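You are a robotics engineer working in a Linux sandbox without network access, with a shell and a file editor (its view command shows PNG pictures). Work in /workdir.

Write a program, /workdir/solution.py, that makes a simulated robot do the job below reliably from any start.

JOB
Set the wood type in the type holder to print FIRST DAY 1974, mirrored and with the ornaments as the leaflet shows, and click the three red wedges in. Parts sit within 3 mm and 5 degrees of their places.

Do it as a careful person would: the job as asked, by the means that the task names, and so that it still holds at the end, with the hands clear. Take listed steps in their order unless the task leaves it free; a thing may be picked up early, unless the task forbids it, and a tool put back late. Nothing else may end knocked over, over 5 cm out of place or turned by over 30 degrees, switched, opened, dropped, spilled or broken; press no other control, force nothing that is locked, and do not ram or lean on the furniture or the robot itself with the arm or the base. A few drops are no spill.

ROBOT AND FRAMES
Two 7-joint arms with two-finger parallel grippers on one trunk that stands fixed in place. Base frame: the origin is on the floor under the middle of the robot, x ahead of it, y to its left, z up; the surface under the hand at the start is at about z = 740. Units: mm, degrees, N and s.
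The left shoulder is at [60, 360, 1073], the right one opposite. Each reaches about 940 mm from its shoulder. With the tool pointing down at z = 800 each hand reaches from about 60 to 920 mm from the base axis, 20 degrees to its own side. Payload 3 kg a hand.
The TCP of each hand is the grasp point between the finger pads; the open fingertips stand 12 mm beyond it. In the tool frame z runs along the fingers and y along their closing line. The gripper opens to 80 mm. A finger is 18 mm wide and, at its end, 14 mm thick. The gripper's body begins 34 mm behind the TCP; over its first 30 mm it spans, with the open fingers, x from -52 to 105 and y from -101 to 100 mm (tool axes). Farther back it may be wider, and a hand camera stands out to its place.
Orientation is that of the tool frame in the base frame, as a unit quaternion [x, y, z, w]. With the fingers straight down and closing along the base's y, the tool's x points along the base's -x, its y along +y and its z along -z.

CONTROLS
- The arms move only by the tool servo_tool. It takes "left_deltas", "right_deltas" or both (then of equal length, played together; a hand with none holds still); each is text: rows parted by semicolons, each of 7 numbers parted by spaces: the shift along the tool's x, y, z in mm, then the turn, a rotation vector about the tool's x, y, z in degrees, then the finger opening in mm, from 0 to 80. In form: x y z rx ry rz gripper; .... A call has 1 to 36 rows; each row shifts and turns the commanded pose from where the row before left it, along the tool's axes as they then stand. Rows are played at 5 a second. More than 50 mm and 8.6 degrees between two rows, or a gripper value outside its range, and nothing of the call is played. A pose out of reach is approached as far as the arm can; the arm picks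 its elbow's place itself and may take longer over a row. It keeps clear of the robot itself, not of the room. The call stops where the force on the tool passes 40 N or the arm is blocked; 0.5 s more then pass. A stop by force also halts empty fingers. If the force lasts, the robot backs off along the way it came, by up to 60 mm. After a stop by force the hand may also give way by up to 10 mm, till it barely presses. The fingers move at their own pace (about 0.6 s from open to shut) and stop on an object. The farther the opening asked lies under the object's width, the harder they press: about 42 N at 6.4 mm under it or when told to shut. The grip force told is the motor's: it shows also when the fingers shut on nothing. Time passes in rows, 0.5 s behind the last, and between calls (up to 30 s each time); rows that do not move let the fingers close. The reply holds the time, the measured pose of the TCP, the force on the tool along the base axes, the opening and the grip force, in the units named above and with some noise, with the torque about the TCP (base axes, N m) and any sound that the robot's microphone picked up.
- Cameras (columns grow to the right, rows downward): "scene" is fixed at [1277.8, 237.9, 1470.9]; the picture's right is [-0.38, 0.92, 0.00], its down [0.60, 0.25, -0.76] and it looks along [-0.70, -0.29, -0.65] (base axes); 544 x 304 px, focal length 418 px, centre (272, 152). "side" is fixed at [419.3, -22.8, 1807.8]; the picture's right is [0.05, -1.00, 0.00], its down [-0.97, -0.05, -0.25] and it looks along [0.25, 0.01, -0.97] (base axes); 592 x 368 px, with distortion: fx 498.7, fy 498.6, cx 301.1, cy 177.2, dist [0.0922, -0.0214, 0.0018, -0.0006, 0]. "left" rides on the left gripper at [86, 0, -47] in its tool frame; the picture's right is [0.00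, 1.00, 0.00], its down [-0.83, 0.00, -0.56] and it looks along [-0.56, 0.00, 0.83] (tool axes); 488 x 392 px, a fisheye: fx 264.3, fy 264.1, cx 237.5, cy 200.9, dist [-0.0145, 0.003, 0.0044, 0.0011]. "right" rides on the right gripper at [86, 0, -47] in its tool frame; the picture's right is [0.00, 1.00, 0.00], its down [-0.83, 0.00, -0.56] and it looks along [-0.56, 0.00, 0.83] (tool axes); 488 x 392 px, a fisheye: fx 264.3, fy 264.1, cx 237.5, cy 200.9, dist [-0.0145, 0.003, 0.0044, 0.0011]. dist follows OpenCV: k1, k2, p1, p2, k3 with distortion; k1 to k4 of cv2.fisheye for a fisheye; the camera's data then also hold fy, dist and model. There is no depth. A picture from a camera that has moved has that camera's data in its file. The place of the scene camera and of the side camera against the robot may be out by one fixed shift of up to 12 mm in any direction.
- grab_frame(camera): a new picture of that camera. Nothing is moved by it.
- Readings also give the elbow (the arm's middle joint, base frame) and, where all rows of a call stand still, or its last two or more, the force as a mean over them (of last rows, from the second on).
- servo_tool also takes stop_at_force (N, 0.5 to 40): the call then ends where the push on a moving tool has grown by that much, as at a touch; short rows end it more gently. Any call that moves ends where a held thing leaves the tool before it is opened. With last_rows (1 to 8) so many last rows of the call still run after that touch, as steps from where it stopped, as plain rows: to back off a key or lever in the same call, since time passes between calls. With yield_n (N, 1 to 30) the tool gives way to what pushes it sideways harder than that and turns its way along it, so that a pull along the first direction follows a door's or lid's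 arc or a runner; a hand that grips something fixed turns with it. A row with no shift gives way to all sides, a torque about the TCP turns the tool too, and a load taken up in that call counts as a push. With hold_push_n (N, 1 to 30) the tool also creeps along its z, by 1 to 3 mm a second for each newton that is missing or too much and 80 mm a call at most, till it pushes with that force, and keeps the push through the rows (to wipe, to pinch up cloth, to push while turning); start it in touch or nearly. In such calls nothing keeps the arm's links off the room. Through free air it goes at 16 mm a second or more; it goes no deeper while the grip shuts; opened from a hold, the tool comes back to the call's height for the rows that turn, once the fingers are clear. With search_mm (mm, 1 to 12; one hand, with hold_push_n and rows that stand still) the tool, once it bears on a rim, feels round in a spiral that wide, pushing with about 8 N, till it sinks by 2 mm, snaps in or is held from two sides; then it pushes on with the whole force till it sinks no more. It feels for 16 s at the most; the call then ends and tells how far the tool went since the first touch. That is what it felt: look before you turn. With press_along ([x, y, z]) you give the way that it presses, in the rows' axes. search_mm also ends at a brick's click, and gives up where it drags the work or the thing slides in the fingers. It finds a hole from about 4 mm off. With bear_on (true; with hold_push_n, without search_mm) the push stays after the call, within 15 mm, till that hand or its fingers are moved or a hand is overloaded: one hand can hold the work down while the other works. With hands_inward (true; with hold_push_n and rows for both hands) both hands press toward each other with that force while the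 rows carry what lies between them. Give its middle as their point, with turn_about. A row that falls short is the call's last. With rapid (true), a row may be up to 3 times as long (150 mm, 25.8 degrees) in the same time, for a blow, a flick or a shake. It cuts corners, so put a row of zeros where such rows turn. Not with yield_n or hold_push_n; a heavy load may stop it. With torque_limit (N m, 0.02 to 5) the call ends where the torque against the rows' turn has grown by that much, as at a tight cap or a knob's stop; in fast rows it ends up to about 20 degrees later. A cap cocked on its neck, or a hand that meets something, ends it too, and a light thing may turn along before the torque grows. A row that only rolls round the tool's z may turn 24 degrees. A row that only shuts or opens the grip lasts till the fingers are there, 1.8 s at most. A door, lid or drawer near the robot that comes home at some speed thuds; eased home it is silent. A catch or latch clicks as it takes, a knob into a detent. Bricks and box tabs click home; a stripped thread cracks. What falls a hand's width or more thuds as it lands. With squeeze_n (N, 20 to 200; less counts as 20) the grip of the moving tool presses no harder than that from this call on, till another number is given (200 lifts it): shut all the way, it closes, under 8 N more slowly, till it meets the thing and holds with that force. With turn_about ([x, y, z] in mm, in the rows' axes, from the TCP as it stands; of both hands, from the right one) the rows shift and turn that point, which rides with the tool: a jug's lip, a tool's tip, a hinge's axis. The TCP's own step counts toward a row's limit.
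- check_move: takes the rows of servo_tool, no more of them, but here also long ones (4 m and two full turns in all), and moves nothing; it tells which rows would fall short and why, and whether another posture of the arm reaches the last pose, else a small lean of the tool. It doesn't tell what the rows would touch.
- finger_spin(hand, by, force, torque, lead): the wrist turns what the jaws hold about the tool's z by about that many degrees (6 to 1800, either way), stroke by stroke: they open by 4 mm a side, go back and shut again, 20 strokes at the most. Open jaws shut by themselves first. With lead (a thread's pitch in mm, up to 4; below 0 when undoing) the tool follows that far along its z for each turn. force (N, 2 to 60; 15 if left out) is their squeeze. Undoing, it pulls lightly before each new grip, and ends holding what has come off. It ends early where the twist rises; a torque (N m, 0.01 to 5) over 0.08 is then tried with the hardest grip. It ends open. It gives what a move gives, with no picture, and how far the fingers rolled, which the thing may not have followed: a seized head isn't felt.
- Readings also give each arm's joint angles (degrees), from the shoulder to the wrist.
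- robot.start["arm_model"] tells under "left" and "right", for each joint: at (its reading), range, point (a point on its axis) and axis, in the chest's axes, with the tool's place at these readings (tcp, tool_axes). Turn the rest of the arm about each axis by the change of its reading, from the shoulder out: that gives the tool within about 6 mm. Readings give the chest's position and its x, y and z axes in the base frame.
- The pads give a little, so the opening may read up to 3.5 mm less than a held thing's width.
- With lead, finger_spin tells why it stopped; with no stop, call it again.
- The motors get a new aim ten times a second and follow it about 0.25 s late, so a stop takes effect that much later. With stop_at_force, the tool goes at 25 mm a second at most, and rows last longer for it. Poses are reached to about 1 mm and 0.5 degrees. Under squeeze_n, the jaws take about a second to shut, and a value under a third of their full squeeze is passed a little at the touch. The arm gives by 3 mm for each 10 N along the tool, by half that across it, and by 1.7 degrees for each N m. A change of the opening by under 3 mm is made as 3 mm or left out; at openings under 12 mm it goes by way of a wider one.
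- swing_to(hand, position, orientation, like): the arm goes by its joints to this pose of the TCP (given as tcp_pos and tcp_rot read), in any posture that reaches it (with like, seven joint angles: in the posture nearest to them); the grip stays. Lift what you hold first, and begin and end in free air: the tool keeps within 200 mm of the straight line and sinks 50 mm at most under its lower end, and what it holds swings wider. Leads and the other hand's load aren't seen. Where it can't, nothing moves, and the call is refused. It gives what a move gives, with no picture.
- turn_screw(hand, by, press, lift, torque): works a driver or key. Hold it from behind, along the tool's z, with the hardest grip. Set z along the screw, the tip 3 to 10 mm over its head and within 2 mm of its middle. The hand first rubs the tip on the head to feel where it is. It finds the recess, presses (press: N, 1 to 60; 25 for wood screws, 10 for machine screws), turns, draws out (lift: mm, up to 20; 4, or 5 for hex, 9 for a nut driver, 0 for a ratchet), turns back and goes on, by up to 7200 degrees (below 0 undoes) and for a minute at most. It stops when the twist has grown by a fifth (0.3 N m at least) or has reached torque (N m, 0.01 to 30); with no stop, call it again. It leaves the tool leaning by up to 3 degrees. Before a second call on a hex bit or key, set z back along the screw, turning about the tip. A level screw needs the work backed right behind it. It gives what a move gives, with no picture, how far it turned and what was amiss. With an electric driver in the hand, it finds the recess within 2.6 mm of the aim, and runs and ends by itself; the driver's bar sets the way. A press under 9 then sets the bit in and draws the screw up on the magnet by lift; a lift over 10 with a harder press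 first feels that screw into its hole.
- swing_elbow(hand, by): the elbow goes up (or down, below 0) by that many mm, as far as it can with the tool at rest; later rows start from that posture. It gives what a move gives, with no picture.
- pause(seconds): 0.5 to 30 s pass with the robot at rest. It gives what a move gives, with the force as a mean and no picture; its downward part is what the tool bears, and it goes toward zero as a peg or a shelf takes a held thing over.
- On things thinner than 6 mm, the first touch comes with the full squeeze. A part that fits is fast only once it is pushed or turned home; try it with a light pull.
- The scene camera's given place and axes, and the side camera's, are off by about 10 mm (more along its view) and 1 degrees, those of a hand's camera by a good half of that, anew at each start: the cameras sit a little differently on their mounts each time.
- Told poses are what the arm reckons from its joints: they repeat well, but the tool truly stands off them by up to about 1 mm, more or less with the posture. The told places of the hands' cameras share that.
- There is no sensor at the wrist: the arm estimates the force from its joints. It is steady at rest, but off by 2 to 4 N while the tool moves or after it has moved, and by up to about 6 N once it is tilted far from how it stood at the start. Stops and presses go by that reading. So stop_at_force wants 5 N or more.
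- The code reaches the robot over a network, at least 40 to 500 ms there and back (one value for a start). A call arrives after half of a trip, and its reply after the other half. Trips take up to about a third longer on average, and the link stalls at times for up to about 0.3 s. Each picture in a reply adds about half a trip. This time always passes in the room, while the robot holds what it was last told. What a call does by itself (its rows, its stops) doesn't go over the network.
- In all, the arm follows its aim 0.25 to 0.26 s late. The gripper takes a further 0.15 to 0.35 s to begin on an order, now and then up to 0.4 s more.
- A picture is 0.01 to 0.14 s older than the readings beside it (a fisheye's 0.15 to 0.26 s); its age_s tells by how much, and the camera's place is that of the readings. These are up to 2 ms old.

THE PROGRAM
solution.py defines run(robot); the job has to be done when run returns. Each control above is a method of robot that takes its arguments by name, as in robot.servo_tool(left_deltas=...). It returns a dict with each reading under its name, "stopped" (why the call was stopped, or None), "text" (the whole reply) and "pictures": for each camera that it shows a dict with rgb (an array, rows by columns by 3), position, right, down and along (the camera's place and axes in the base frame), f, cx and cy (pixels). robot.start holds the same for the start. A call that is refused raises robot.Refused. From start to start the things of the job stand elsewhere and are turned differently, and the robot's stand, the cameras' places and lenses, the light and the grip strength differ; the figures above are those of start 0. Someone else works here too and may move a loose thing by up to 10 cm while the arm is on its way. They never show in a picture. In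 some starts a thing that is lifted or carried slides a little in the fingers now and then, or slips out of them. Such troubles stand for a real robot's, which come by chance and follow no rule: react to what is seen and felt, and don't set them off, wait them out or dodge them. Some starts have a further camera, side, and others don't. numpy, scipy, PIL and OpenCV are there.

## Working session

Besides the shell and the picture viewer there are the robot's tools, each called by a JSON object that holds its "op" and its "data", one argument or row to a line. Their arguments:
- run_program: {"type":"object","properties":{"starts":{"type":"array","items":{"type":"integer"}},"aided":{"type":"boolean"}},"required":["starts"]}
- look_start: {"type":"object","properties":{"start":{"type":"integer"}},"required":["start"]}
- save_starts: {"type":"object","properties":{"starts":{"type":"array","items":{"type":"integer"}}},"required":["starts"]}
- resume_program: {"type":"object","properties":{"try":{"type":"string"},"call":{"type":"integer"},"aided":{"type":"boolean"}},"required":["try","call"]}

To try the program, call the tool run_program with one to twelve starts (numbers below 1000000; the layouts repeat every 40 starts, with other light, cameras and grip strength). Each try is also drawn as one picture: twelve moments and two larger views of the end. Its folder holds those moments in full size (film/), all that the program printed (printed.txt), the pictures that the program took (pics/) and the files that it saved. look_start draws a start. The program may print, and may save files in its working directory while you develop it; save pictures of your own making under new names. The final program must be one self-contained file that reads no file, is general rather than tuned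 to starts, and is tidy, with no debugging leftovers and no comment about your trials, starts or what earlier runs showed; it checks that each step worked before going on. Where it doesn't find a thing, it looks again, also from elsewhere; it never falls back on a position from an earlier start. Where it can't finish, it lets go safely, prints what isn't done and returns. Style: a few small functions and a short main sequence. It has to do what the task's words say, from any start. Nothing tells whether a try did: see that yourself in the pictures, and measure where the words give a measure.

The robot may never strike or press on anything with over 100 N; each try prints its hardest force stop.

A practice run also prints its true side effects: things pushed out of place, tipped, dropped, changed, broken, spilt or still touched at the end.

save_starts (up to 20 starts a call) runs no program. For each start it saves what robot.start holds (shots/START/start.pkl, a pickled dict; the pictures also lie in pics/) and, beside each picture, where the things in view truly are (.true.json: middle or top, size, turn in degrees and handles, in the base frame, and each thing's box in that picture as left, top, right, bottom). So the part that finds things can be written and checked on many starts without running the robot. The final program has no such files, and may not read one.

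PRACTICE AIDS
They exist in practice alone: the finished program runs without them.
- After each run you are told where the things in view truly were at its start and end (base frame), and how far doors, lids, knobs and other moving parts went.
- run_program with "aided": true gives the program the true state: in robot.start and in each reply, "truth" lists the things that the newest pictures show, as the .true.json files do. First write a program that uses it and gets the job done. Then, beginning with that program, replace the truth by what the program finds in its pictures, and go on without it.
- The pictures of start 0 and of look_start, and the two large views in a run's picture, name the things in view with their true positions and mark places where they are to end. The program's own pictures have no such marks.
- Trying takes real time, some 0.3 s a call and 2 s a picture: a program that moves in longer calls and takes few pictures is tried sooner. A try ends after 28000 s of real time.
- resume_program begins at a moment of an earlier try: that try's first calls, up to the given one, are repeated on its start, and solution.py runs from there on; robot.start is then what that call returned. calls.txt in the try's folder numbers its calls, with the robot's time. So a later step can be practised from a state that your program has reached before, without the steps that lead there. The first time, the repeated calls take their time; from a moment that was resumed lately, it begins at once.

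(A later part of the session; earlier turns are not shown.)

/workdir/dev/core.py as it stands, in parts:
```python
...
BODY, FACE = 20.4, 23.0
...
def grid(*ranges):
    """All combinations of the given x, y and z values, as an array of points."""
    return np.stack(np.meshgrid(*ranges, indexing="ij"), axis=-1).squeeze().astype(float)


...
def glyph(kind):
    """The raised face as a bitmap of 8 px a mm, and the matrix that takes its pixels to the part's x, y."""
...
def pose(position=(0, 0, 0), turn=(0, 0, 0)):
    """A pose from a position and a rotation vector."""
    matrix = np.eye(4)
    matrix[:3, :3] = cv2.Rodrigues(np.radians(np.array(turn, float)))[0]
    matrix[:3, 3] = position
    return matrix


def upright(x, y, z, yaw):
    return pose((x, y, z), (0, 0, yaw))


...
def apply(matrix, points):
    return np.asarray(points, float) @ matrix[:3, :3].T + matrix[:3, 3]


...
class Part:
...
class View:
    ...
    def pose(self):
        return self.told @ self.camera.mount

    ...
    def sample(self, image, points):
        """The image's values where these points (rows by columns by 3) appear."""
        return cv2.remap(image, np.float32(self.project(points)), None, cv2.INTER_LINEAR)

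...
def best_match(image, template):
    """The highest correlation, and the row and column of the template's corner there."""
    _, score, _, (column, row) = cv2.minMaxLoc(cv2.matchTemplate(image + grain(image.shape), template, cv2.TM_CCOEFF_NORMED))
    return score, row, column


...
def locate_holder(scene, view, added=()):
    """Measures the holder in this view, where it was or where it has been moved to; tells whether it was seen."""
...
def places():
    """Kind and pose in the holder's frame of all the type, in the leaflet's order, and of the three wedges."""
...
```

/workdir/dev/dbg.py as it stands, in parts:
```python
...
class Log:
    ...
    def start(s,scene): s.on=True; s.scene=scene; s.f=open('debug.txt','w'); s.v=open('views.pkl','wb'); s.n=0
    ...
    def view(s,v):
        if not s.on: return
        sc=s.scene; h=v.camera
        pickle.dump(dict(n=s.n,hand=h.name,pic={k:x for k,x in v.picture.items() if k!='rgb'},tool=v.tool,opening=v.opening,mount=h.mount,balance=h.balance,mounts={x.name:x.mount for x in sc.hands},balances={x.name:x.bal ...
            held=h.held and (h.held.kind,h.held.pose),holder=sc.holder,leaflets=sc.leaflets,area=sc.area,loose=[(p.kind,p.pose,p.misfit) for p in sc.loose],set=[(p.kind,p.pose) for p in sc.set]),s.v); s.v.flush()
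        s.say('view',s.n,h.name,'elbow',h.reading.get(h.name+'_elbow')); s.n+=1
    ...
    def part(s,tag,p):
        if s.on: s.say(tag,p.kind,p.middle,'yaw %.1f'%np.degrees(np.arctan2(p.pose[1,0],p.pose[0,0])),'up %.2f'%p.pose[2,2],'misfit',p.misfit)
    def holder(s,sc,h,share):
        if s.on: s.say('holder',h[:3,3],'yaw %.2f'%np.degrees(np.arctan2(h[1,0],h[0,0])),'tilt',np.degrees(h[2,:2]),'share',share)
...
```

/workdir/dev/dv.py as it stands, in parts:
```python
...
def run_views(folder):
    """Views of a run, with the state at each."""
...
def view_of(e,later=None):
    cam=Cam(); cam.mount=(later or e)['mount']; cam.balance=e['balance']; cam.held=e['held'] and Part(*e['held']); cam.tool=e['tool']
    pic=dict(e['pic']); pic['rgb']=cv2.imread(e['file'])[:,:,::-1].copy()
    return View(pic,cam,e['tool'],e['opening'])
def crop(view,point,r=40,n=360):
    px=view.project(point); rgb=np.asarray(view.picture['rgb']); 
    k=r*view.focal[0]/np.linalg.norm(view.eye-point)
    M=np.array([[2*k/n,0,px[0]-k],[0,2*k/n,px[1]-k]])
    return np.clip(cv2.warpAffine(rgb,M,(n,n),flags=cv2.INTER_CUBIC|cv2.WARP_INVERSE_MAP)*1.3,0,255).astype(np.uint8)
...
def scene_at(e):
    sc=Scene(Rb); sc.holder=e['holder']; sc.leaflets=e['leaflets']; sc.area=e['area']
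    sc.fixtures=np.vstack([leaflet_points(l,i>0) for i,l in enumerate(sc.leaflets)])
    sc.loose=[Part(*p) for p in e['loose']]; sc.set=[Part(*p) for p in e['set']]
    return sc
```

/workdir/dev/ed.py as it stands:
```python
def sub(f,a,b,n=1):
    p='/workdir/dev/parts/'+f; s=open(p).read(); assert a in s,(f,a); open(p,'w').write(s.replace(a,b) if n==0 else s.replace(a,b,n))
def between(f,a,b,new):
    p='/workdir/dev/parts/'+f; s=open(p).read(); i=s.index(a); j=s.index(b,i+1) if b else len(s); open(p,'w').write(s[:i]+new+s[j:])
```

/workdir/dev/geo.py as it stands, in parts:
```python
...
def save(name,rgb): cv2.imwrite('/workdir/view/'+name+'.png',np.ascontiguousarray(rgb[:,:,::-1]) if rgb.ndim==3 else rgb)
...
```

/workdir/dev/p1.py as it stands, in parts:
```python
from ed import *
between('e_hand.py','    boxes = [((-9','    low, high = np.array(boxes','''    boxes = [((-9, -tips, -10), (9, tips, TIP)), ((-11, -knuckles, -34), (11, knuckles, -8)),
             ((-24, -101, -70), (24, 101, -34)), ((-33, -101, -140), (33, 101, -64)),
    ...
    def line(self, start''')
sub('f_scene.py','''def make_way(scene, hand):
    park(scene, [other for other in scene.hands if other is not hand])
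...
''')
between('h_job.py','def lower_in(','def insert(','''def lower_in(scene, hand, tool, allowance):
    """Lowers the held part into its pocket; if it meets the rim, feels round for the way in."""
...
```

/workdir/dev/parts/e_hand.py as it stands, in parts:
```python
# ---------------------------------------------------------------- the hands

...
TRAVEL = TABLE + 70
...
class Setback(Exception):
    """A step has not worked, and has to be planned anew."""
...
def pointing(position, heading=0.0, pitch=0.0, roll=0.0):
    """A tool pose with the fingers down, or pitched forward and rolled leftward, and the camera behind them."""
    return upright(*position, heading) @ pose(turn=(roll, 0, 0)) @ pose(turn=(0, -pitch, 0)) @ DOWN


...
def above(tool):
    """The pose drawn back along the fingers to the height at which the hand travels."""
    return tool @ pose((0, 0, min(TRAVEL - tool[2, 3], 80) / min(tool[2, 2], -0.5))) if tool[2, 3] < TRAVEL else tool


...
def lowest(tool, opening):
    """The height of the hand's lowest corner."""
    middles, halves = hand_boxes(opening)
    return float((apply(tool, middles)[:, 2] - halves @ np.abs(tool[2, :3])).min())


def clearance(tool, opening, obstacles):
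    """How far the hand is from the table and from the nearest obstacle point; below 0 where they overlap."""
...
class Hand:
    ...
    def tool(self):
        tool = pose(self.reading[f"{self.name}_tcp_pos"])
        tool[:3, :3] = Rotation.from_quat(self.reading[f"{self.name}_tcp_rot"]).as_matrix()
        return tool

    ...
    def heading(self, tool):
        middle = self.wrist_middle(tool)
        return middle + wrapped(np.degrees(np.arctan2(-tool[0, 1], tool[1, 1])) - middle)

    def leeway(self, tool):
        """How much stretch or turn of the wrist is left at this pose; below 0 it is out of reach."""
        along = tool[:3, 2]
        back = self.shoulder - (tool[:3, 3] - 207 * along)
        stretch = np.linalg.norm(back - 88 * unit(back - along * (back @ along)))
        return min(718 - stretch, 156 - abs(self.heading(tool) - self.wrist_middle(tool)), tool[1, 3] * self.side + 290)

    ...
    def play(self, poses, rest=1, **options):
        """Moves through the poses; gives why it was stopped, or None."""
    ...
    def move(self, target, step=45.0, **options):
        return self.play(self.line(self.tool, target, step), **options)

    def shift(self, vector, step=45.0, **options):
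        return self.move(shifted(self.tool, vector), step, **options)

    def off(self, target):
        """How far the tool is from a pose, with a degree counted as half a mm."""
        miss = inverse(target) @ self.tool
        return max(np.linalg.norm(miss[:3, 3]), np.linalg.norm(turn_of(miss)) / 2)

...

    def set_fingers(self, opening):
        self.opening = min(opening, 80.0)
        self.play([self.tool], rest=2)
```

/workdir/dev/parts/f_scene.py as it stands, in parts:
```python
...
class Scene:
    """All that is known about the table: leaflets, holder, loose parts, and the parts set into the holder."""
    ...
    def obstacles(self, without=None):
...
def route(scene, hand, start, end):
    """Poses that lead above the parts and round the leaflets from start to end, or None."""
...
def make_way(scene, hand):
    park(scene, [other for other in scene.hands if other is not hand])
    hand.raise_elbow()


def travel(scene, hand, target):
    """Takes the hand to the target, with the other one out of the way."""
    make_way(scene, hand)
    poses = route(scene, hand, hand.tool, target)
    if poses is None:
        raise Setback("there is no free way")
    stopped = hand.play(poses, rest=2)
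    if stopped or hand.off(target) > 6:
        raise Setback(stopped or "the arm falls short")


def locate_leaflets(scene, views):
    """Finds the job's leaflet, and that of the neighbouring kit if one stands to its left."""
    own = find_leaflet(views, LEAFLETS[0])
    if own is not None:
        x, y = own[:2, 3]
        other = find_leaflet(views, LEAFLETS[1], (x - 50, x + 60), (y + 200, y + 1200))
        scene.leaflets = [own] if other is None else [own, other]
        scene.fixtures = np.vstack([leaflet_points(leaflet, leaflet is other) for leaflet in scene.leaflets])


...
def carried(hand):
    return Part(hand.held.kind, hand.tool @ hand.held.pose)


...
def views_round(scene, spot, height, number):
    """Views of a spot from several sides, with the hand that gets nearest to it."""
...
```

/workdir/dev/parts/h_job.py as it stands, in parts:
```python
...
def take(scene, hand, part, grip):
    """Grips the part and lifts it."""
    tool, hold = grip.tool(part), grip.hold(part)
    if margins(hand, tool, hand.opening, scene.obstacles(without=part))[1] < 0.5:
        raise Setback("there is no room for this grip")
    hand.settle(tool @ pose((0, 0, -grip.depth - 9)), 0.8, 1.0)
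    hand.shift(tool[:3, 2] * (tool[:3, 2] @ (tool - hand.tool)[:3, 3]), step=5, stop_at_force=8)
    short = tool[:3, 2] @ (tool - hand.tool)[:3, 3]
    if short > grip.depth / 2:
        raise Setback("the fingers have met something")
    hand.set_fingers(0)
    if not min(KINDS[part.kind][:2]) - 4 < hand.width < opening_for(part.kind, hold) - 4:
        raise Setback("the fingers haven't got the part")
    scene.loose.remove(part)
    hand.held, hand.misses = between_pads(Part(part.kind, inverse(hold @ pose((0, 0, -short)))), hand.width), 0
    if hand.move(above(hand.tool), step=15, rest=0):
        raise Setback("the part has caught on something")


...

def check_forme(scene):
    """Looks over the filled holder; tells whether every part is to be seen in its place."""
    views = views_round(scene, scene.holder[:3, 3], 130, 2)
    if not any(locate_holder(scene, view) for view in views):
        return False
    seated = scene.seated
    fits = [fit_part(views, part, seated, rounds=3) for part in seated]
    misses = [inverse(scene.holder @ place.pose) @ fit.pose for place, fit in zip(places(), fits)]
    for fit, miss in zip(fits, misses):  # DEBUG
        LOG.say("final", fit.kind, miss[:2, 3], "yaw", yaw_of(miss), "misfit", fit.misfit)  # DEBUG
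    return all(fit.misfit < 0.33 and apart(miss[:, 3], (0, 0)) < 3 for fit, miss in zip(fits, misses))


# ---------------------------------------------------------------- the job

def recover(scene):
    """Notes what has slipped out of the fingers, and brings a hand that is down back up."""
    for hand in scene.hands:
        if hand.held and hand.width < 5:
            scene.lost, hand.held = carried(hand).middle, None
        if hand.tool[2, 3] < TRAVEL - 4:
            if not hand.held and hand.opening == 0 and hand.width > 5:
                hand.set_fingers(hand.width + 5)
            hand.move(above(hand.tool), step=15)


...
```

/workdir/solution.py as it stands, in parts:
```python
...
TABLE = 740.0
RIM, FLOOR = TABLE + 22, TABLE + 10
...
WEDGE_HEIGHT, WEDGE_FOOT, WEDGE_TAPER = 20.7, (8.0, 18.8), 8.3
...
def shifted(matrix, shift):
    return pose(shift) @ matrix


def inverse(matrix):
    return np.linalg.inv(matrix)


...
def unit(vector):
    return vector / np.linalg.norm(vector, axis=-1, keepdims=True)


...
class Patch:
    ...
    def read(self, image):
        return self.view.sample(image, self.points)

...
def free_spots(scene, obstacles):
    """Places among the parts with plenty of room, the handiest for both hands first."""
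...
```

View /workdir/runs/028_start36/film.png

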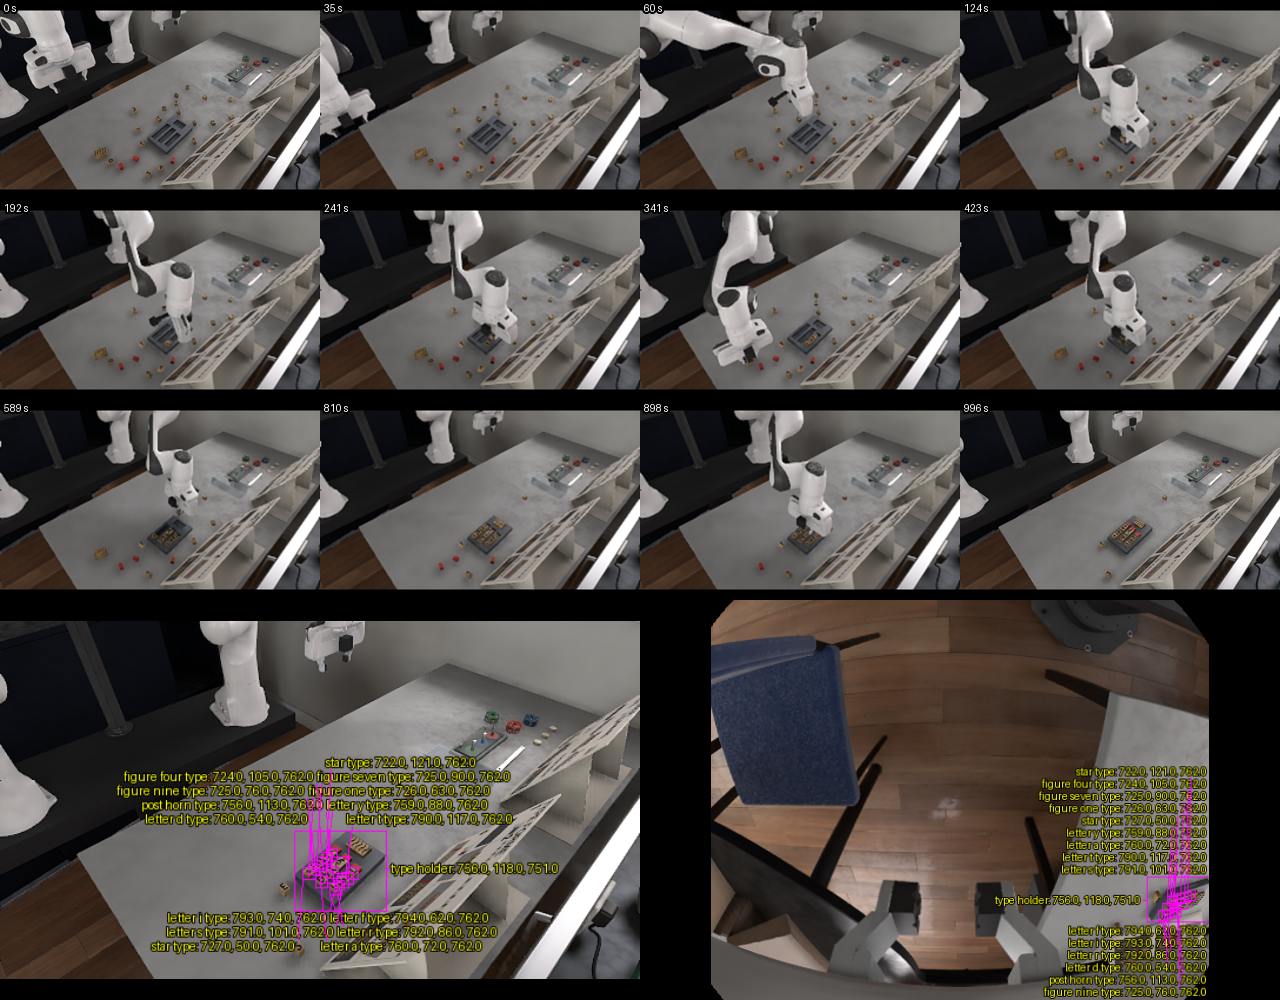

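```bash
cd /workdir; f=runs/028_start16/debug.txt; n=$(grep -n "caught on" $f | cut -d: -f1); sed -n "$((n-6)),$((n+22))p" $f | cut -c1-330; echo ======; f=runs/028_start11/debug.txt; n=$(grep -n "falls short" $f | head -1| cut -d: -f1); sed -n "$((n-8)),$((n+16))p" $f | cut -c1-260; grep -c "share 0.00" runs/028_*/debug.txt; grep -h -E "elbow \[.*\] \[|RIM" runs/028_*/debug.txt
```

```text
1008 view 82 left elbow [243.0, 268.1, 1327.0]
1010 note 1 [479.73  39.96 750.2 ] yaw -41.8 up 1.00 misfit 0.09
1014   move l [479.73  39.96 781.4 ] hd -42 err [ 0.37  0.34 -0.3 ] w 29.7 F [0.3 1.  1.3] t 699.20  
1015   move l [480.1  40.3 767.5] hd -42 err [0.1 0.  0.1] w 29.7 F [-0.3  0.7  1.7] t 700.60 {'stop_at_force': 8} 
1018   move l [480.2  40.3 767.6] hd -42 err [-0.1  0.  -0.1] w 19.7 F [-0.3  0.6  1.7] t 702.40  
1020   move l [479.99  40.25 810.  ] hd -42 err [-0.19  0.15  0.8 ] w 13.8 F [-0.6 -0.2  0.1] t 703.90  ['stopped in row 3 (left hand): the held thing left the tool; the commanded pose is now the measured one']
1020 SETBACK the part has caught on something
1020 aim 0.46 drop 5.79
1023   move l [642.08  -8.04 810.  ] hd -90 err [0.42 0.34 0.  ] w 0.0 F [-0.8  0.4 -0.5] t 706.30  
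1023 SETBACK the 1 has slipped out of the fingers
1028   move l [350. 500. 980.] hd 0 err [-2.1 -0.7 -1.6] w 0.0 F [ 0.4 -0.6 -0.1] t 709.90  
1031   move r [625.12 -18.13 910.  ] hd 31 err [-1.62 -0.57 -0.4 ] w 79.7 F [-0.6 -1.6 -0.4] t 713.50  
1033 view 83 right elbow [272.8, -272.0, 1304.9]
1037   move r [655.78 -22.89 910.  ] hd 131 err [ 1.12 -0.01 -0.1 ] w 79.7 F [-0.8 -0.3 -0.4] t 717.30  
1038 view 84 right elbow [310.0, -304.0, 1275.9]
1039 holder [675.16  89.78 762.94] yaw -89.90 tilt [-0.04  0.01] share 0.97
1045   move r [ 350. -500.  980.] hd -0 err [-0.3  0.1 -1.7] w 79.7 F [ 0.  -0.5 -0.6] t 722.50  
1048   move l [505.65  19.95 830.  ] hd -37 err [ 2.25  0.65 -2.1 ] w 79.9 F [-0.6  0.7  1.8] t 725.90  
1050 view 85 left elbow [264.2, 286.0, 1317.2]
1053   move l [460.12  17.84 830.  ] hd -137 err [-0.02  0.46  0.7 ] w 79.9 F [0.3 0.  0.6] t 729.70  
1055 view 86 left elbow [274.0, 329.0, 1317.9]
1060   move l [503.88  58.16 830.  ] hd 43 err [ 0.42 -0.06  0.8 ] w 79.9 F [-0.3 -0.5  1.7] t 735.50  
1061 view 87 left elbow [235.0, 273.0, 1335.1]
1069 examined 1 [480.2   40.16 750.2 ] yaw -41.3 up 1.00 misfit 0.09
1069 leaning 1 [480.43  40.19 749.47] yaw -41.2 up 1.00 misfit 0.08
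1069 note 1 [480.2   40.16 750.2 ] yaw -41.3 up 1.00 misfit 0.09
1069 approach 1 left Grip(heading=0, pitch=0, roll=0.0, depth=4.9, ahead=0.0, aside=0.0)
1076   move l [480.2   40.16 810.  ] hd -41 err [ 0.2   0.24 -0.2 ] w 31.1 F [0.4 0.6 1.1] t 746.30  
1077 view 88 left elbow [260.9, 293.9, 1322.0]
======
1118   move r [ 779.31 -340.82  781.4 ] hd 99 err [-1.01 -0.98 -0.3 ] w 29.6 F [ 1.9 -0.9 -0.3] t 785.10  
1120   move r [ 779.31 -340.82  781.4 ] hd 99 err [0.49 0.42 0.5 ] w 29.6 F [ 1.2 -1.1  0.4] t 786.80  
1121   move r [ 779.8 -340.4  767.5] hd 99 err [-0.1  0.2  0. ] w 29.6 F [ 0.8 -2.   1.3] t 788.30 {'stop_at_force': 8} 
1124   move r [ 779.7 -340.2  767.5] hd 99 err [ 0.  -0.1 -0.1] w 19.6 F [ 1.  -1.8  1.3] t 790.00  
1127   move r [ 779.52 -340.37  810.  ] hd 99 err [-0.22 -0.03 -0.4 ] w 19.6 F [-0.1  0.  -0.8] t 791.40  
1127 aim 0.48 drop 5.90
1132 elbow [349.0, -484.9, 1158.0] [353.1, -413.9, 1206.0]
1139   move r [634.56  61.07 810.  ] hd 83 err [  7.44 -25.77   0.1 ] w 19.6 F [ 1.  -1.8  1.7] t 796.80  
1139 SETBACK the arm falls short
1139 aim 0.48 drop 5.90
1141 elbow [383.0, -367.9, 1027.0] [383.9, -368.9, 1036.1]
1142   move r [634.56  61.07 810.  ] hd 83 err [  6.14 -24.57   0.4 ] w 19.6 F [ 1.6 -1.4 -0.8] t 798.80  
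1142 SETBACK the arm falls short
1144 elbow [382.8, -368.1, 1028.0] [384.1, -369.1, 1037.0]
1145 elbow [384.1, -369.1, 1037.0] [384.1, -369.1, 1037.0]
1148   move r [520.  20. 810.] hd 100 err [-0.3  0.7 -0.1] w 19.6 F [ 2.8 -2.3 -0.5] t 803.60  
1149 view 85 right elbow [378.0, -431.1, 1088.2]
1149 hold wedge change [ 0.23  0.28 -0.  ] [ 0. -0. -0.] misfit 0.04
1149 hold wedge change [-0.92  0.29  0.92] [-0.   -0.31  0.  ] misfit 0.03
1149 put down [520.  20. 740.] tilt 0.00 tool tilt 0.00
1152   move r [520.   20.  772.5] hd 100 err [-0.1  0.   0.1] w 19.6 F [ 0.4 -1.   0. ] t 806.40 {'stop_at_force': 8} 
1156   move r [519.9  20.  765.5] hd 100 err [ 0.  -0.5  1.7] w 19.6 F [ 1.9 -0.1  1.8] t 809.00 {'stop_at_force': 5} ["stopped in row 9 (right hand): the force on the tool changed by as much as was asked; the commanded pose now lies on the row's line, as far 
1157   move r [519.9  19.5 767.2] hd 100 err [0.  0.1 0. ] w 29.6 F [1.8 0.  1.3] t 810.70  
1158   move r [520.13  19.74 810.  ] hd 100 err [0.57 0.26 0.  ] w 29.6 F [ 0.6 -1.5 -1. ] t 812.20  
1158 approach wedge left Grip(heading=180, pitch=0, roll=0.0, depth=4.9, ahead=0.0, aside=0.0)
runs/028_start0/debug.txt:2
runs/028_start11/debug.txt:1
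runs/028_start16/debug.txt:1
runs/028_start21/debug.txt:2
runs/028_start36/debug.txt:1
runs/028_start6/debug.txt:1
 843 elbow [-113.1, 503.1, 1310.2] [-63.0, 361.9, 1376.0]
1090 elbow [331.1, 212.1, 1180.0] [339.0, 243.1, 1195.1]
1315 RIM 11.45
 675 elbow [253.0, -124.9, 1191.0] [291.9, -180.1, 1214.9]
 991 elbow [329.0, 190.1, 1145.1] [350.9, 246.8, 1169.9]
1132 elbow [349.0, -484.9, 1158.0] [353.1, -413.9, 1206.0]
1141 elbow [383.0, -367.9, 1027.0] [383.9, -368.9, 1036.1]
1144 elbow [382.8, -368.1, 1028.0] [384.1, -369.1, 1037.0]
1145 elbow [384.1, -369.1, 1037.0] [384.1, -369.1, 1037.0]
1255 elbow [-109.2, -630.1, 1145.9] [-62.9, -374.1, 1375.1]
 277 elbow [373.9, -385.2, 1160.9] [365.9, -342.9, 1184.8]
 531 elbow [333.0, -187.1, 1121.0] [355.9, -242.7, 1145.0]
1209 elbow [366.0, -289.8, 1164.0] [324.1, -224.1, 1208.8]
 310 elbow [327.9, 175.0, 1097.1] [349.9, 224.9, 1140.1]
 513 elbow [381.0, -366.1, 1133.9] [376.0, -327.1, 1148.9]
 692 elbow [384.9, -332.9, 1086.0] [363.9, -256.0, 1134.0]
1065 elbow [-113.1, -524.9, 1296.2] [-65.0, -374.8, 1374.1]
 547 elbow [376.0, -289.0, 1113.9] [360.9, -245.9, 1129.0]
1154 elbow [338.1, 199.9, 1134.1] [323.0, 181.1, 1147.0]
1181 elbow [-112.0, -515.0, 1304.1] [-65.8, -379.0, 1373.9]
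1196 elbow [377.0, -294.1, 1118.1] [363.9, -258.0, 1134.1]
1311 elbow [285.9, -144.7, 1169.1] [316.0, -213.1, 1212.1]
1115 RIM 11.28
1302 elbow [382.9, -351.9, 1121.0] [378.0, -317.0, 1136.2]
```

```bash
cd /workdir; f=runs/028_start16/debug.txt; n=$(grep -n "approach F" $f | head -1 | cut -d: -f1); sed -n "$((n-3)),$((n+62))p" $f | cut -c1-200
```

```text
 249 examined F [ 917.38 -168.32  750.2 ] yaw 42.6 up 1.00 misfit 0.06
 249 leaning F [ 920.73 -167.64  747.63] yaw 43.2 up 1.00 misfit 0.05
 249 note F [ 917.38 -168.32  750.2 ] yaw 42.6 up 1.00 misfit 0.06
 266 approach F right Grip(heading=15.903640734034207, pitch=27.149220889943244, roll=-8.413994860147959, depth=6.651721208975249, ahead=-1.57299458694949, aside=13.940324706956961)
 277 elbow [373.9, -385.2, 1160.9] [365.9, -342.9, 1184.8]
 281   move r [ 882.33 -182.87  810.  ] hd 58 err [0.07 0.47 0.9 ] w 63.2 F [-0.2 -0.8 -0.1] t 150.60  
 282 view 32 right elbow [379.1, -317.8, 1126.9]
 282 note F [ 919.13 -167.78  750.2 ] yaw 40.9 up 1.00 misfit 0.13
 282 SETBACK there is no room for this grip
 299 approach F right Grip(heading=21.43148708203018, pitch=26.791214263490986, roll=-17.11212630862026, depth=4.835916720021471, ahead=-1.5368163348864354, aside=-0.00937062576059727)
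 311   move r [ 890.22 -186.81  810.  ] hd 62 err [-0.42  0.41 -0.7 ] w 38.3 F [ 0.3 -1.4 -0.6] t 168.90  
 312 view 33 right elbow [378.9, -315.0, 1126.1]
 312 note F [ 919.61 -167.4   750.2 ] yaw 39.3 up 1.00 misfit 0.13
 312 SETBACK there is no room for this grip
 333 approach F right Grip(heading=24.17136780041416, pitch=26.677093882769967, roll=-17.833226646915595, depth=4.69599049458873, ahead=-0.8530469384790274, aside=0.26207701038334696)
 346   move r [ 890.55 -185.87  810.  ] hd 63 err [ 0.85 -1.03  0.2 ] w 38.3 F [ 0.5 -1.1 -0.7] t 187.70  
 347 view 34 right elbow [380.1, -317.0, 1125.0]
 347 note F [ 919.28 -167.82  750.2 ] yaw 40.3 up 1.00 misfit 0.13
 349   move r [ 907.36 -175.87  777.56] hd 64 err [-0.56  0.37 -0.06] w 38.3 F [ 1.1 -0.1 -0.5] t 189.60  
 349   move r [ 912.87 -171.54  765.77] hd 65 err [ 0.43 -0.16  0.23] w 38.3 F [ 1.1 -0.5  0.3] t 191.00 {'stop_at_force': 8} 
 352   move r [ 913.3 -171.7  766. ] hd 65 err [-0.5 -0.5  0.2] w 19.7 F [0.9 0.  0. ] t 193.40  
 353   move r [ 889.72 -186.84  810.  ] hd 65 err [-0.22  0.44 -0.5 ] w 19.7 F [ 1.6  0.6 -1.4] t 194.80  
 359   move r [492.89 -61.7  810.  ] hd 0 err [ 0.91 -0.7   1.  ] w 19.7 F [ 0.8  0.  -0.5] t 199.10  
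 361 view 35 right elbow [136.0, -134.1, 1296.0]
 362 hold F change [-5.99 -0.42 -0.  ] [-0.  0. -0.] misfit 0.35
 362 hold F change [-8.54 -0.33  0.77] [-0.   -4.07 -0.  ] misfit 0.37
 362 put down [520.   -60.   740.45] tilt 4.00 tool tilt 26.53
 365   move r [514.49 -61.7  771.73] hd 0 err [-0.09  0.8  -0.53] w 19.7 F [ 1.  -0.3  0.7] t 202.10 {'stop_at_force': 8} 
 368   move r [514.4  -60.9  764.73] hd 0 err [0.5  0.   0.37] w 19.7 F [1.  0.6 1.7] t 204.30 {'stop_at_force': 5} 
 369   move r [514.9 -60.9 765.1] hd 0 err [ 0.  -0.1  0. ] w 29.7 F [0.8 0.5 1. ] t 205.70  
 370   move r [492.53 -61.   810.  ] hd 0 err [-0.83  0.   -0.3 ] w 29.7 F [ 0.8  0.  -1. ] t 207.10  
 370 approach F left Grip(heading=0, pitch=0, roll=0.0, depth=4.9, ahead=0.0, aside=0.0)
 374   move r [ 350. -500.  980.] hd -0 err [-0.4 -0.1 -0.3] w 29.7 F [-0.7 -0.6 -0.5] t 210.50  
 378   move l [520.39 -59.2  810.  ] hd -0 err [-2.19 -0.8  -0.6 ] w 28.6 F [0.7 0.6 0.4] t 214.40  
 379 view 36 left elbow [205.0, 153.1, 1279.8]
 382 note F [530.4  -60.43 750.2 ] yaw 1.6 up 1.00 misfit 0.09
 382 SETBACK the F isn't as it was seen before
 382 approach F left Grip(heading=0, pitch=0, roll=0.0, depth=4.9, ahead=0.0, aside=0.0)
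 384   move l [530.4  -60.43 810.  ] hd 2 err [0.1  0.63 0.7 ] w 28.6 F [-0.4  0.7  1. ] t 218.20  
 385 view 37 left elbow [209.9, 152.1, 1275.1]
 387 note F [530.93 -60.06 750.2 ] yaw 2.0 up 1.00 misfit 0.10
 389   move l [530.93 -60.06 781.4 ] hd 2 err [-0.13  0.16 -0.2 ] w 28.6 F [-0.2  0.   1.5] t 221.60  
 390   move l [530.8 -59.9 767.5] hd 2 err [ 0.6 -0.2  0. ] w 28.6 F [0.4 0.2 0.9] t 223.00 {'stop_at_force': 8} 
 392   move l [531.4 -60.1 767.5] hd 2 err [0.  0.  0.1] w 19.7 F [0.4 0.2 1. ] t 225.10  
 392   move l [531.15 -60.11 810.  ] hd 2 err [-0.15  0.21 -0.5 ] w 19.7 F [-0.2 -0.2 -0.5] t 226.30  
 392 aim 0.57 drop 5.90
 397   move l [708.14 -13.77 810.  ] hd -90 err [-0.24  0.37  0.4 ] w 19.7 F [-0.2 -0.2  0.2] t 230.00  
 398 view 38 left elbow [320.9, 200.9, 1187.1]
 398 holder [674.96  90.19 761.65] yaw -90.04 tilt [0.06 0.02] share 0.98
 399 hold F change [0.46 0.21 0.  ] [ 0.  0. -0.] misfit 0.05
 399 hold F change [0.07 0.19 0.23] [-0.   -2.12  0.  ] misfit 0.04
 399 aim 0.57 drop 5.85
 401   move l [708.11  35.6  804.22] hd -90 err [ 0.29 -0.6  -0.22] w 19.7 F [1.2 0.7 1.1] t 232.50  
 404   move l [708.4   35.   783.07] hd -90 err [ 0.3   0.   -0.17] w 19.7 F [ 0.8 -0.4  2.4] t 235.50 {'stop_at_force': 5} 
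 407   move l [708.69  26.31 782.91] hd -90 err [ 0.01  5.89 -0.01] w 19.7 F [0.5 1.7 0.7] t 237.80 {'stop_at_force': 5} ["stopped in row 9 (left hand): the force on the tool changed by as much as was
 407 closed at -0.39 holder z 761.65
 407   move l [708.7  33.9 782.9] hd -90 err [ 0.1 -0.5  0.1] w 19.7 F [0.  0.6 0.5] t 238.80  
 407 free 1.20
 408   move l [708.8  33.4 783. ] hd -90 err [0.  0.1 0. ] w 23.5 F [0.1 0.5 0.5] t 240.00  
 409   move l [708.8  33.5 810. ] hd -90 err [-0.2  0.   0.1] w 23.5 F [0.3 0.1 0. ] t 241.00  
 410   move l [708.08 -14.2  810.  ] hd -90 err [-0.18 -0.   -0.3 ] w 23.5 F [0.2 1.1 0.6] t 242.40  
 411 view 39 left elbow [321.9, 203.0, 1187.9]
 411 holder [675.19  90.11 761.49] yaw -90.00 tilt [0.05 0.02] share 0.99
 411 seat F [-1.37  0.35  0.  ] yaw 0.36 misfit 0.07
 411 approach I left Grip(heading=180, pitch=0, roll=0.0, depth=4.9, ahead=0.0, aside=0.0)
 413   move l [624.54 239.72 810.  ] hd -81 err [0.06 0.38 0.8 ] w 29.7 F [-0.4  0.7  0.9] t 245.50  
```

```bash
cd /workdir/dev; cat > t64.py <<'E'
from dv import *
ims=[]
for s in (16,36,21):
    L=run_views('/workdir/runs/028_start%d'%s)
    for e in L[-4:]:
        v=view_of(e); ims.append(crop(v,e['holder'][:3,3],100,370)); print(s,e['n'],v.eye-e['holder'][:3,3])
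save('a',np.vstack([np.hstack(ims[i:i+4]) for i in (0,4,8)]))
E
grep -n "def save" -A6 geo.py; python3 t64.py
```

```text
50:def save(name,rgb): cv2.imwrite('/workdir/view/'+name+'.png',np.ascontiguousarray(rgb[:,:,::-1]) if rgb.ndim==3 else rgb)
51-def corr(p,m):
52-    q=dict(p); A=axes(p); q['position']=p['position']+A@m[:3]; B=A@Rot.from_rotvec(np.radians(m[3:])).as_matrix()
53-    q['right'],q['down'],q['along']=B.T; return q
54-def tile(ims,cols):
55-    h=max(i.shape[0] for i in ims); w=max(i.shape[1] for i in ims)
56-    ims=[cv2.copyMakeBorder(i,0,h-i.shape[0]+2,0,w-i.shape[1]+2,0) for i in ims]
16 116 [-73.96  36.   155.62]
16 117 [ 48.47  69.04 157.7 ]
16 118 [-76.79  35.07 158.49]
16 119 [ 47.16  68.81 158.86]
36 109 [-70.45  24.5  148.11]
36 110 [ 35.78  64.33 148.92]
36 111 [-69.19  24.6  148.69]
36 112 [ 35.75  64.69 147.35]
21 103 [-75.85  28.17 163.72]
21 104 [ 40.38  70.62 163.68]
21 105 [-76.38  27.72 163.94]
21 106 [ 41.43  70.41 163.42]
```

View /workdir/view/a.png

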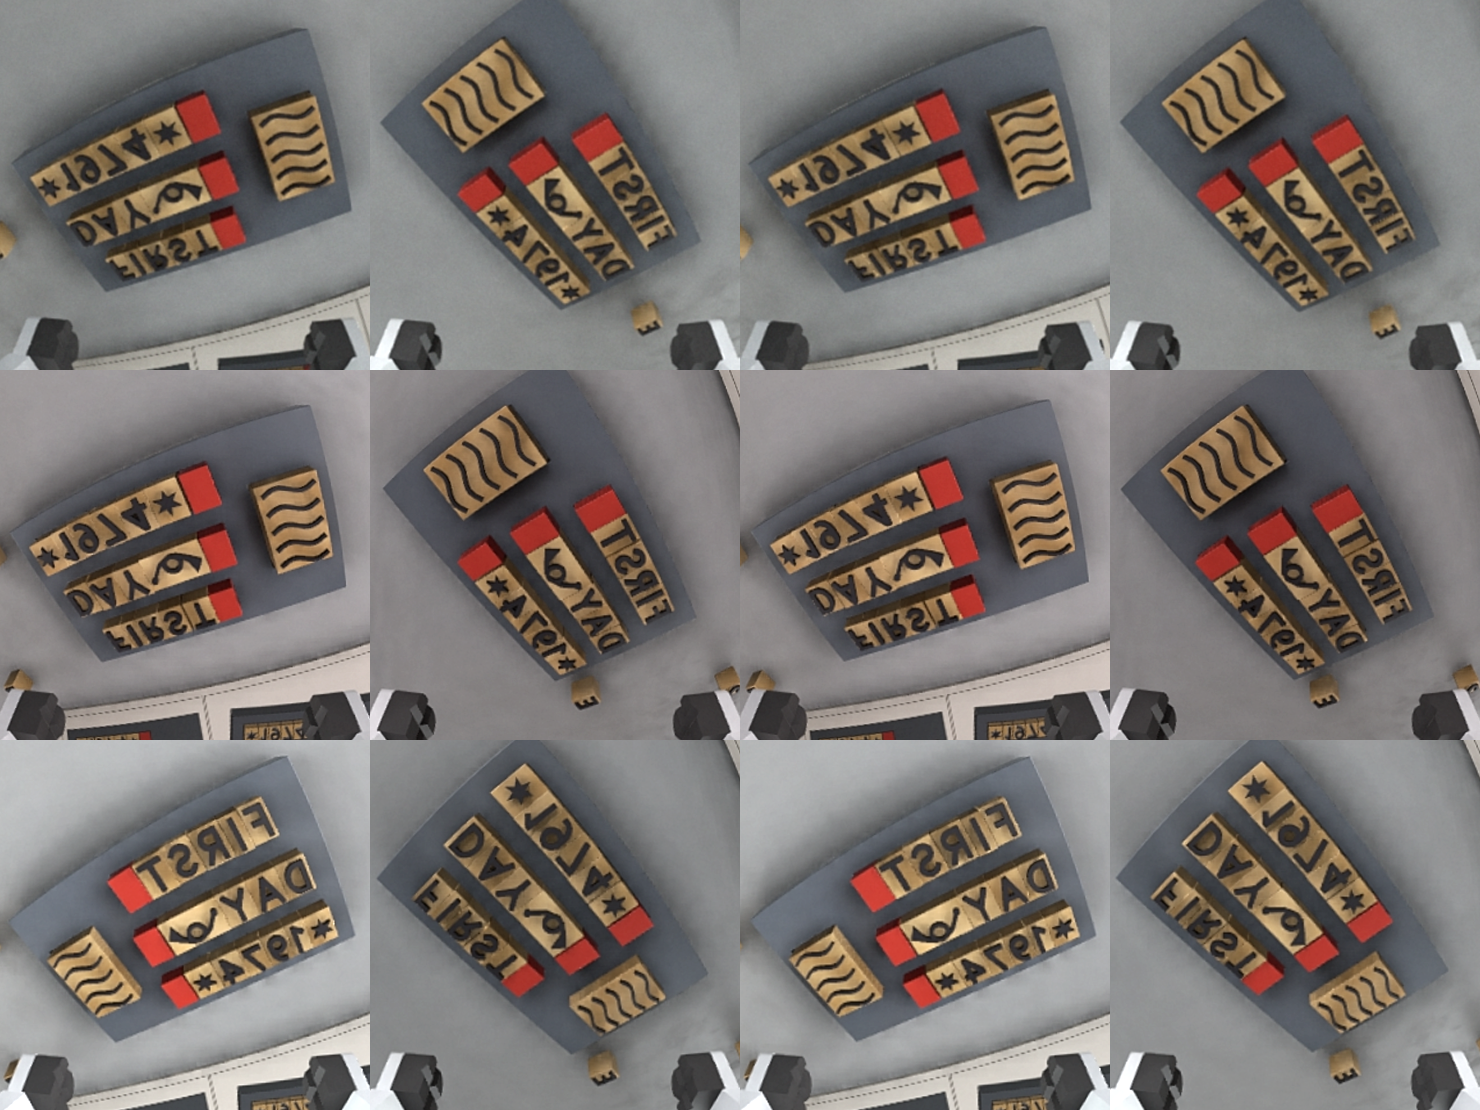

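```bash
cd /workdir/dev; cat > t65.py <<'E'
from dv import *
def face_match(view, part):
    face = cv2.resize(glyph(part.kind)[0].T, None, fx=0.25, fy=0.25, interpolation=cv2.INTER_AREA)
    xs, ys = (np.arange(-5.5 - n / 2, 6 + n / 2) / 2 for n in face.shape)
    seen = view.sample(view.wood, apply(part.pose, grid(xs, ys, FACE - 1)))
    return best_match(seen, cv2.GaussianBlur(np.float32(255 - face), (0, 0), 1.2))[0]
for s in (16,36,21,0,6,11):
    L=run_views('/workdir/runs/028_start%d'%s); vs=[view_of(e) for e in L[-2:]]; sc=scene_at(L[-1]); locate_holder(sc,vs[0])
    P=[Part(p.kind,sc.holder@p.pose) for p in places()[:16]]
    print(s,' '.join('%s %.2f'%(p.kind,max(face_match(v,p) for v in vs)) for p in P))
    print('  rot',' '.join('%s %.2f'%(p.kind,max(face_match(v,Part(p.kind,p.pose@upright(0,0,0,180))) for v in vs)) for p in P))
E
python3 t65.py; cd ..; for f in runs/028_start{0,16,6}/debug.txt; do grep -B4 -E "has slipped" $f | cut -c1-230 | grep -v aim; done
```

```text
16 F 0.62 I 0.89 R 0.90 S 0.92 T 0.90 D 0.63 A 0.89 Y 0.88 horn 0.92 star 0.83 1 0.89 9 0.90 7 0.90 4 0.93 star 0.92 waves 0.83
  rot F -0.07 I 0.89 R 0.62 S 0.92 T 0.53 D 0.36 A 0.28 Y 0.28 horn 0.27 star 0.82 1 0.66 9 0.55 7 0.57 4 0.55 star 0.92 waves 0.83
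36 F 0.64 I 0.89 R 0.89 S 0.92 T 0.90 D 0.65 A 0.88 Y 0.90 horn 0.91 star 0.83 1 0.91 9 0.91 7 0.92 4 0.93 star 0.94 waves 0.84
  rot F -0.06 I 0.89 R 0.60 S 0.93 T 0.58 D 0.38 A 0.27 Y 0.28 horn 0.21 star 0.82 1 0.62 9 0.54 7 0.59 4 0.54 star 0.94 waves 0.83
21 F 0.89 I 0.89 R 0.93 S 0.92 T 0.92 D 0.86 A 0.90 Y 0.91 horn 0.89 star 0.92 1 0.90 9 0.91 7 0.92 4 0.92 star 0.92 waves 0.69
  rot F 0.05 I 0.91 R 0.57 S 0.92 T 0.64 D 0.61 A 0.35 Y 0.24 horn 0.37 star 0.92 1 0.64 9 0.55 7 0.66 4 0.63 star 0.93 waves 0.69
0 F 0.61 I 0.89 R 0.83 S 0.91 T 0.90 D 0.60 A 0.86 Y 0.86 horn 0.88 star 0.77 1 0.88 9 0.89 7 0.89 4 0.91 star 0.91 waves 0.79
  rot F -0.11 I 0.89 R 0.60 S 0.91 T 0.53 D 0.32 A 0.32 Y 0.26 horn 0.17 star 0.76 1 0.63 9 0.55 7 0.50 4 0.55 star 0.92 waves 0.79
6 F 0.64 I 0.87 R 0.86 S 0.90 T 0.93 D 0.66 A 0.89 Y 0.89 horn 0.94 star 0.86 1 0.93 9 0.91 7 0.90 4 0.93 star 0.93 waves 0.84
  rot F -0.05 I 0.88 R 0.62 S 0.90 T 0.61 D 0.39 A 0.26 Y 0.29 horn 0.21 star 0.85 1 0.65 9 0.54 7 0.61 4 0.55 star 0.93 waves 0.84
11 F 0.87 I 0.93 R 0.93 S 0.93 T 0.92 D 0.89 A 0.92 Y 0.93 horn 0.90 star 0.93 1 0.92 9 0.92 7 0.94 4 0.94 star 0.92 waves 0.71
  rot F 0.04 I 0.92 R 0.58 S 0.93 T 0.69 D 0.61 A 0.32 Y 0.30 horn 0.21 star 0.93 1 0.64 9 0.57 7 0.67 4 0.59 star 0.93 waves 0.71
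 576   move r [ 660.75 -381.35  781.4 ] hd 171 err [-0.25  0.65 -0.2 ] w 29.5 F [0.3 1.1 0. ] t 367.70  
 577   move r [ 660.5 -380.7  767.5] hd 170 err [ 0.1 -0.9 -0.1] w 29.5 F [ 0.1  0.  -0.2] t 369.20 {'stop_at_force': 8} 
 579   move r [ 660.6 -381.6  767.4] hd 170 err [ 0.  -0.1  0.1] w 19.4 F [ 0.2  0.  -0.2] t 371.00  
 581   move r [ 660.68 -381.79  810.  ] hd 170 err [-0.18  0.89 -0.1 ] w 2.2 F [ 0.9  1.3 -0.2] t 372.50  ['stopped in row 3 (right hand): the held thing left the tool; the commanded pose is now the measured one']
 581 SETBACK the D has slipped out of the fingers
 879   move l [547.7 387.7 767.9] hd -119 err [0. 0. 0.] w 19.7 F [-0.6  0.6  1.5] t 601.70  
 881   move l [547.68 387.4  810.  ] hd -119 err [-0.78  1.2  -0.7 ] w 19.7 F [ 0.7  1.  -0.8] t 602.90  
 884   move l [641.92 -22.61 810.  ] hd -90 err [-51.22 222.91   1.  ] w 2.2 F [ 0.   1.3 -0.6] t 605.20  ['stopped in row 8 (left hand): the held thing left the tool; the commanded pose is now the measured one']
 884 SETBACK the star has slipped out of the fingers
--
1020   move l [479.99  40.25 810.  ] hd -42 err [-0.19  0.15  0.8 ] w 13.8 F [-0.6 -0.2  0.1] t 703.90  ['stopped in row 3 (left hand): the held thing left the tool; the commanded pose is now the measured one']
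1020 SETBACK the part has caught on something
1023   move l [642.08  -8.04 810.  ] hd -90 err [0.42 0.34 0.  ] w 0.0 F [-0.8  0.4 -0.5] t 706.30  
1023 SETBACK the 1 has slipped out of the fingers
 636   move l [619.6 454.5 767.2] hd -122 err [0.  0.1 0. ] w 19.5 F [-0.9 -0.1  2.4] t 444.80  
 637   move l [619.69 454.26 810.  ] hd -122 err [-0.69  0.54 -0.1 ] w 19.5 F [ 0.1  0.8 -0.9] t 446.00  
 638   move l [711.62  49.1  810.  ] hd -93 err [-82.82 366.     0.  ] w 0.0 F [0.6 0.8 1.5] t 447.20  ['stopped in row 3 (left hand): the held thing left the tool; the commanded pose is now the measured one']
 638 SETBACK the star has slipped out of the fingers
```

```bash
cd /workdir/dev; cp -r parts parts_028; cat > p2.py <<'E'
from ed import *
sub('e_hand.py','''    def set_fingers(self''','''    def grips(self):
        """Whether something is still between the fingers once they have had time to shut."""
        self.reading = self.robot.pause(seconds=1)
        return self.width > 5

    def set_fingers(self''')
sub('h_job.py','if hand.held and hand.width < 5:','if hand.held and not hand.grips():')
sub('h_job.py','''    if hand.move(above(hand.tool), step=15, rest=0):
        raise Setback("the part has caught on something")''','''    if stopped := hand.move(above(hand.tool), step=15, rest=0):
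        raise Setback(stopped)''')
between('f_scene.py','def travel(','def locate_leaflets','''def travel(scene, hand, target):
    """Takes the hand to the target, with the other one out of the way; draws back to try again if it falls short."""
    for _ in range(2):
        make_way(scene, hand)
        poses = route(scene, hand, hand.tool, target)
        if poses is None:
            raise Setback("there is no free way")
        if stopped := hand.play(poses, rest=2):
            raise Setback(stopped)
        if hand.off(target) < 6:
            return
        LOG.say("SHORT", hand.reading[f"{hand.name}_joint angles"])  # DEBUG
        hand.shift(150 * unit((hand.shoulder - hand.tool[:3, 3]) * (1, 1, 0)), step=30)
    raise Setback("the arm falls short")


''')
between('h_job.py','def check_forme','# ------------------------------------------------'+'---------------- the job','''def shows_face(view, part):
    """Whether the view shows the part's face within 3 mm of where it is meant to be."""
    if part.kind == "wedge":
        top = apply(part.pose, grid((-3, 3), (-6, 6), WEDGE_HEIGHT))
        return bool(np.all(view.sample(view.red, top) > view.sample(view.wood, top)))
    face = cv2.resize(glyph(part.kind)[0].T, None, fx=0.25, fy=0.25, interpolation=cv2.INTER_AREA)
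    xs, ys = (np.arange(-5.5 - size / 2, 6 + size / 2) / 2 for size in face.shape)
    seen = view.sample(view.wood, apply(part.pose, grid(xs, ys, FACE - 1)))
    return best_match(seen, cv2.GaussianBlur(np.float32(255 - face), (0, 0), 1.2))[0] > 0.5


def check_forme(scene):
    """Looks over the filled holder; tells whether every part is to be seen in its place."""
    views = views_round(scene, scene.holder[:3, 3], 130, 2)
    if not any(locate_holder(scene, view) for view in views):
        return False
    parts = [Part(place.kind, scene.holder @ place.pose) for place in places()]
    LOG.say("final", [part.kind for part in parts if not any(shows_face(view, part) for view in views)])  # DEBUG
    return all(any(shows_face(view, part) for view in views) for part in parts)


''')
E
python3 p2.py; cat > exp/chaos.py <<'E'

MODE=MODE_
_aim,_run,_done=aim_at,run,set()
def aim_at(scene,hand,place):
    n=len(scene.set); rng=scene.rng
    if n not in _done and rng.random()<P_:
        _done.add(n)
        over=MODE=='holder' or (MODE=='mix' and rng.random()<.5)
        for _ in range(50):
            hd=hand.heading(hand.tool)+rng.uniform(-40,40)
            if over: t=pointing(apply(scene.holder,(rng.uniform(-90,90),rng.uniform(-58,58),TRAVEL-RIM)),hd)
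            else:
                spots=free_spots(scene,scene.obstacles()); s=spots[rng.integers(len(spots))]
                t=pointing((s[0],s[1],TRAVEL+10),hd,*([rng.choice([-55,45]),0] if rng.random()<.5 else [0,rng.choice([-42,42])]))
                if lowest(t,30)<TABLE+42: t=shifted(t,(0,0,TABLE+42-lowest(t,30)))
            if hand.leeway(t)>25 and clearance(t,40,scene.fixtures)>15: break
        travel(scene,hand,t)
        held,hand.held=hand.held,None
        hand.set_fingers(hand.width+8); hand.set_fingers(0); hand.held=held
        r=hand.robot.grab_frame(camera='scene'); c=carried(hand).middle
        LOG.say('DROP',place.kind,'holder' if over else 'table',c,apply(inverse(scene.holder),c))
        raise Setback('dropped')
    return _aim(scene,hand,place)
def run(robot):
    Scene.rng=np.random.default_rng(int(sum(robot.start['left_tcp_pos']))+SEED_)
    _run(robot)
E
cat > chaos.sh <<'E'
#!/bin/sh
sed "s/MODE_/'$1'/; s/P_:/$2:/; s/SEED_/$3/" /workdir/dev/exp/chaos.py > /workdir/dev/exp/chaos_.py; sh /workdir/dev/exp.sh chaos_
E
sh chaos.sh table 0.35 0; python3 -c "import ast;ast.parse(open('/workdir/solution.py').read())"
```

```text
(no output)
```

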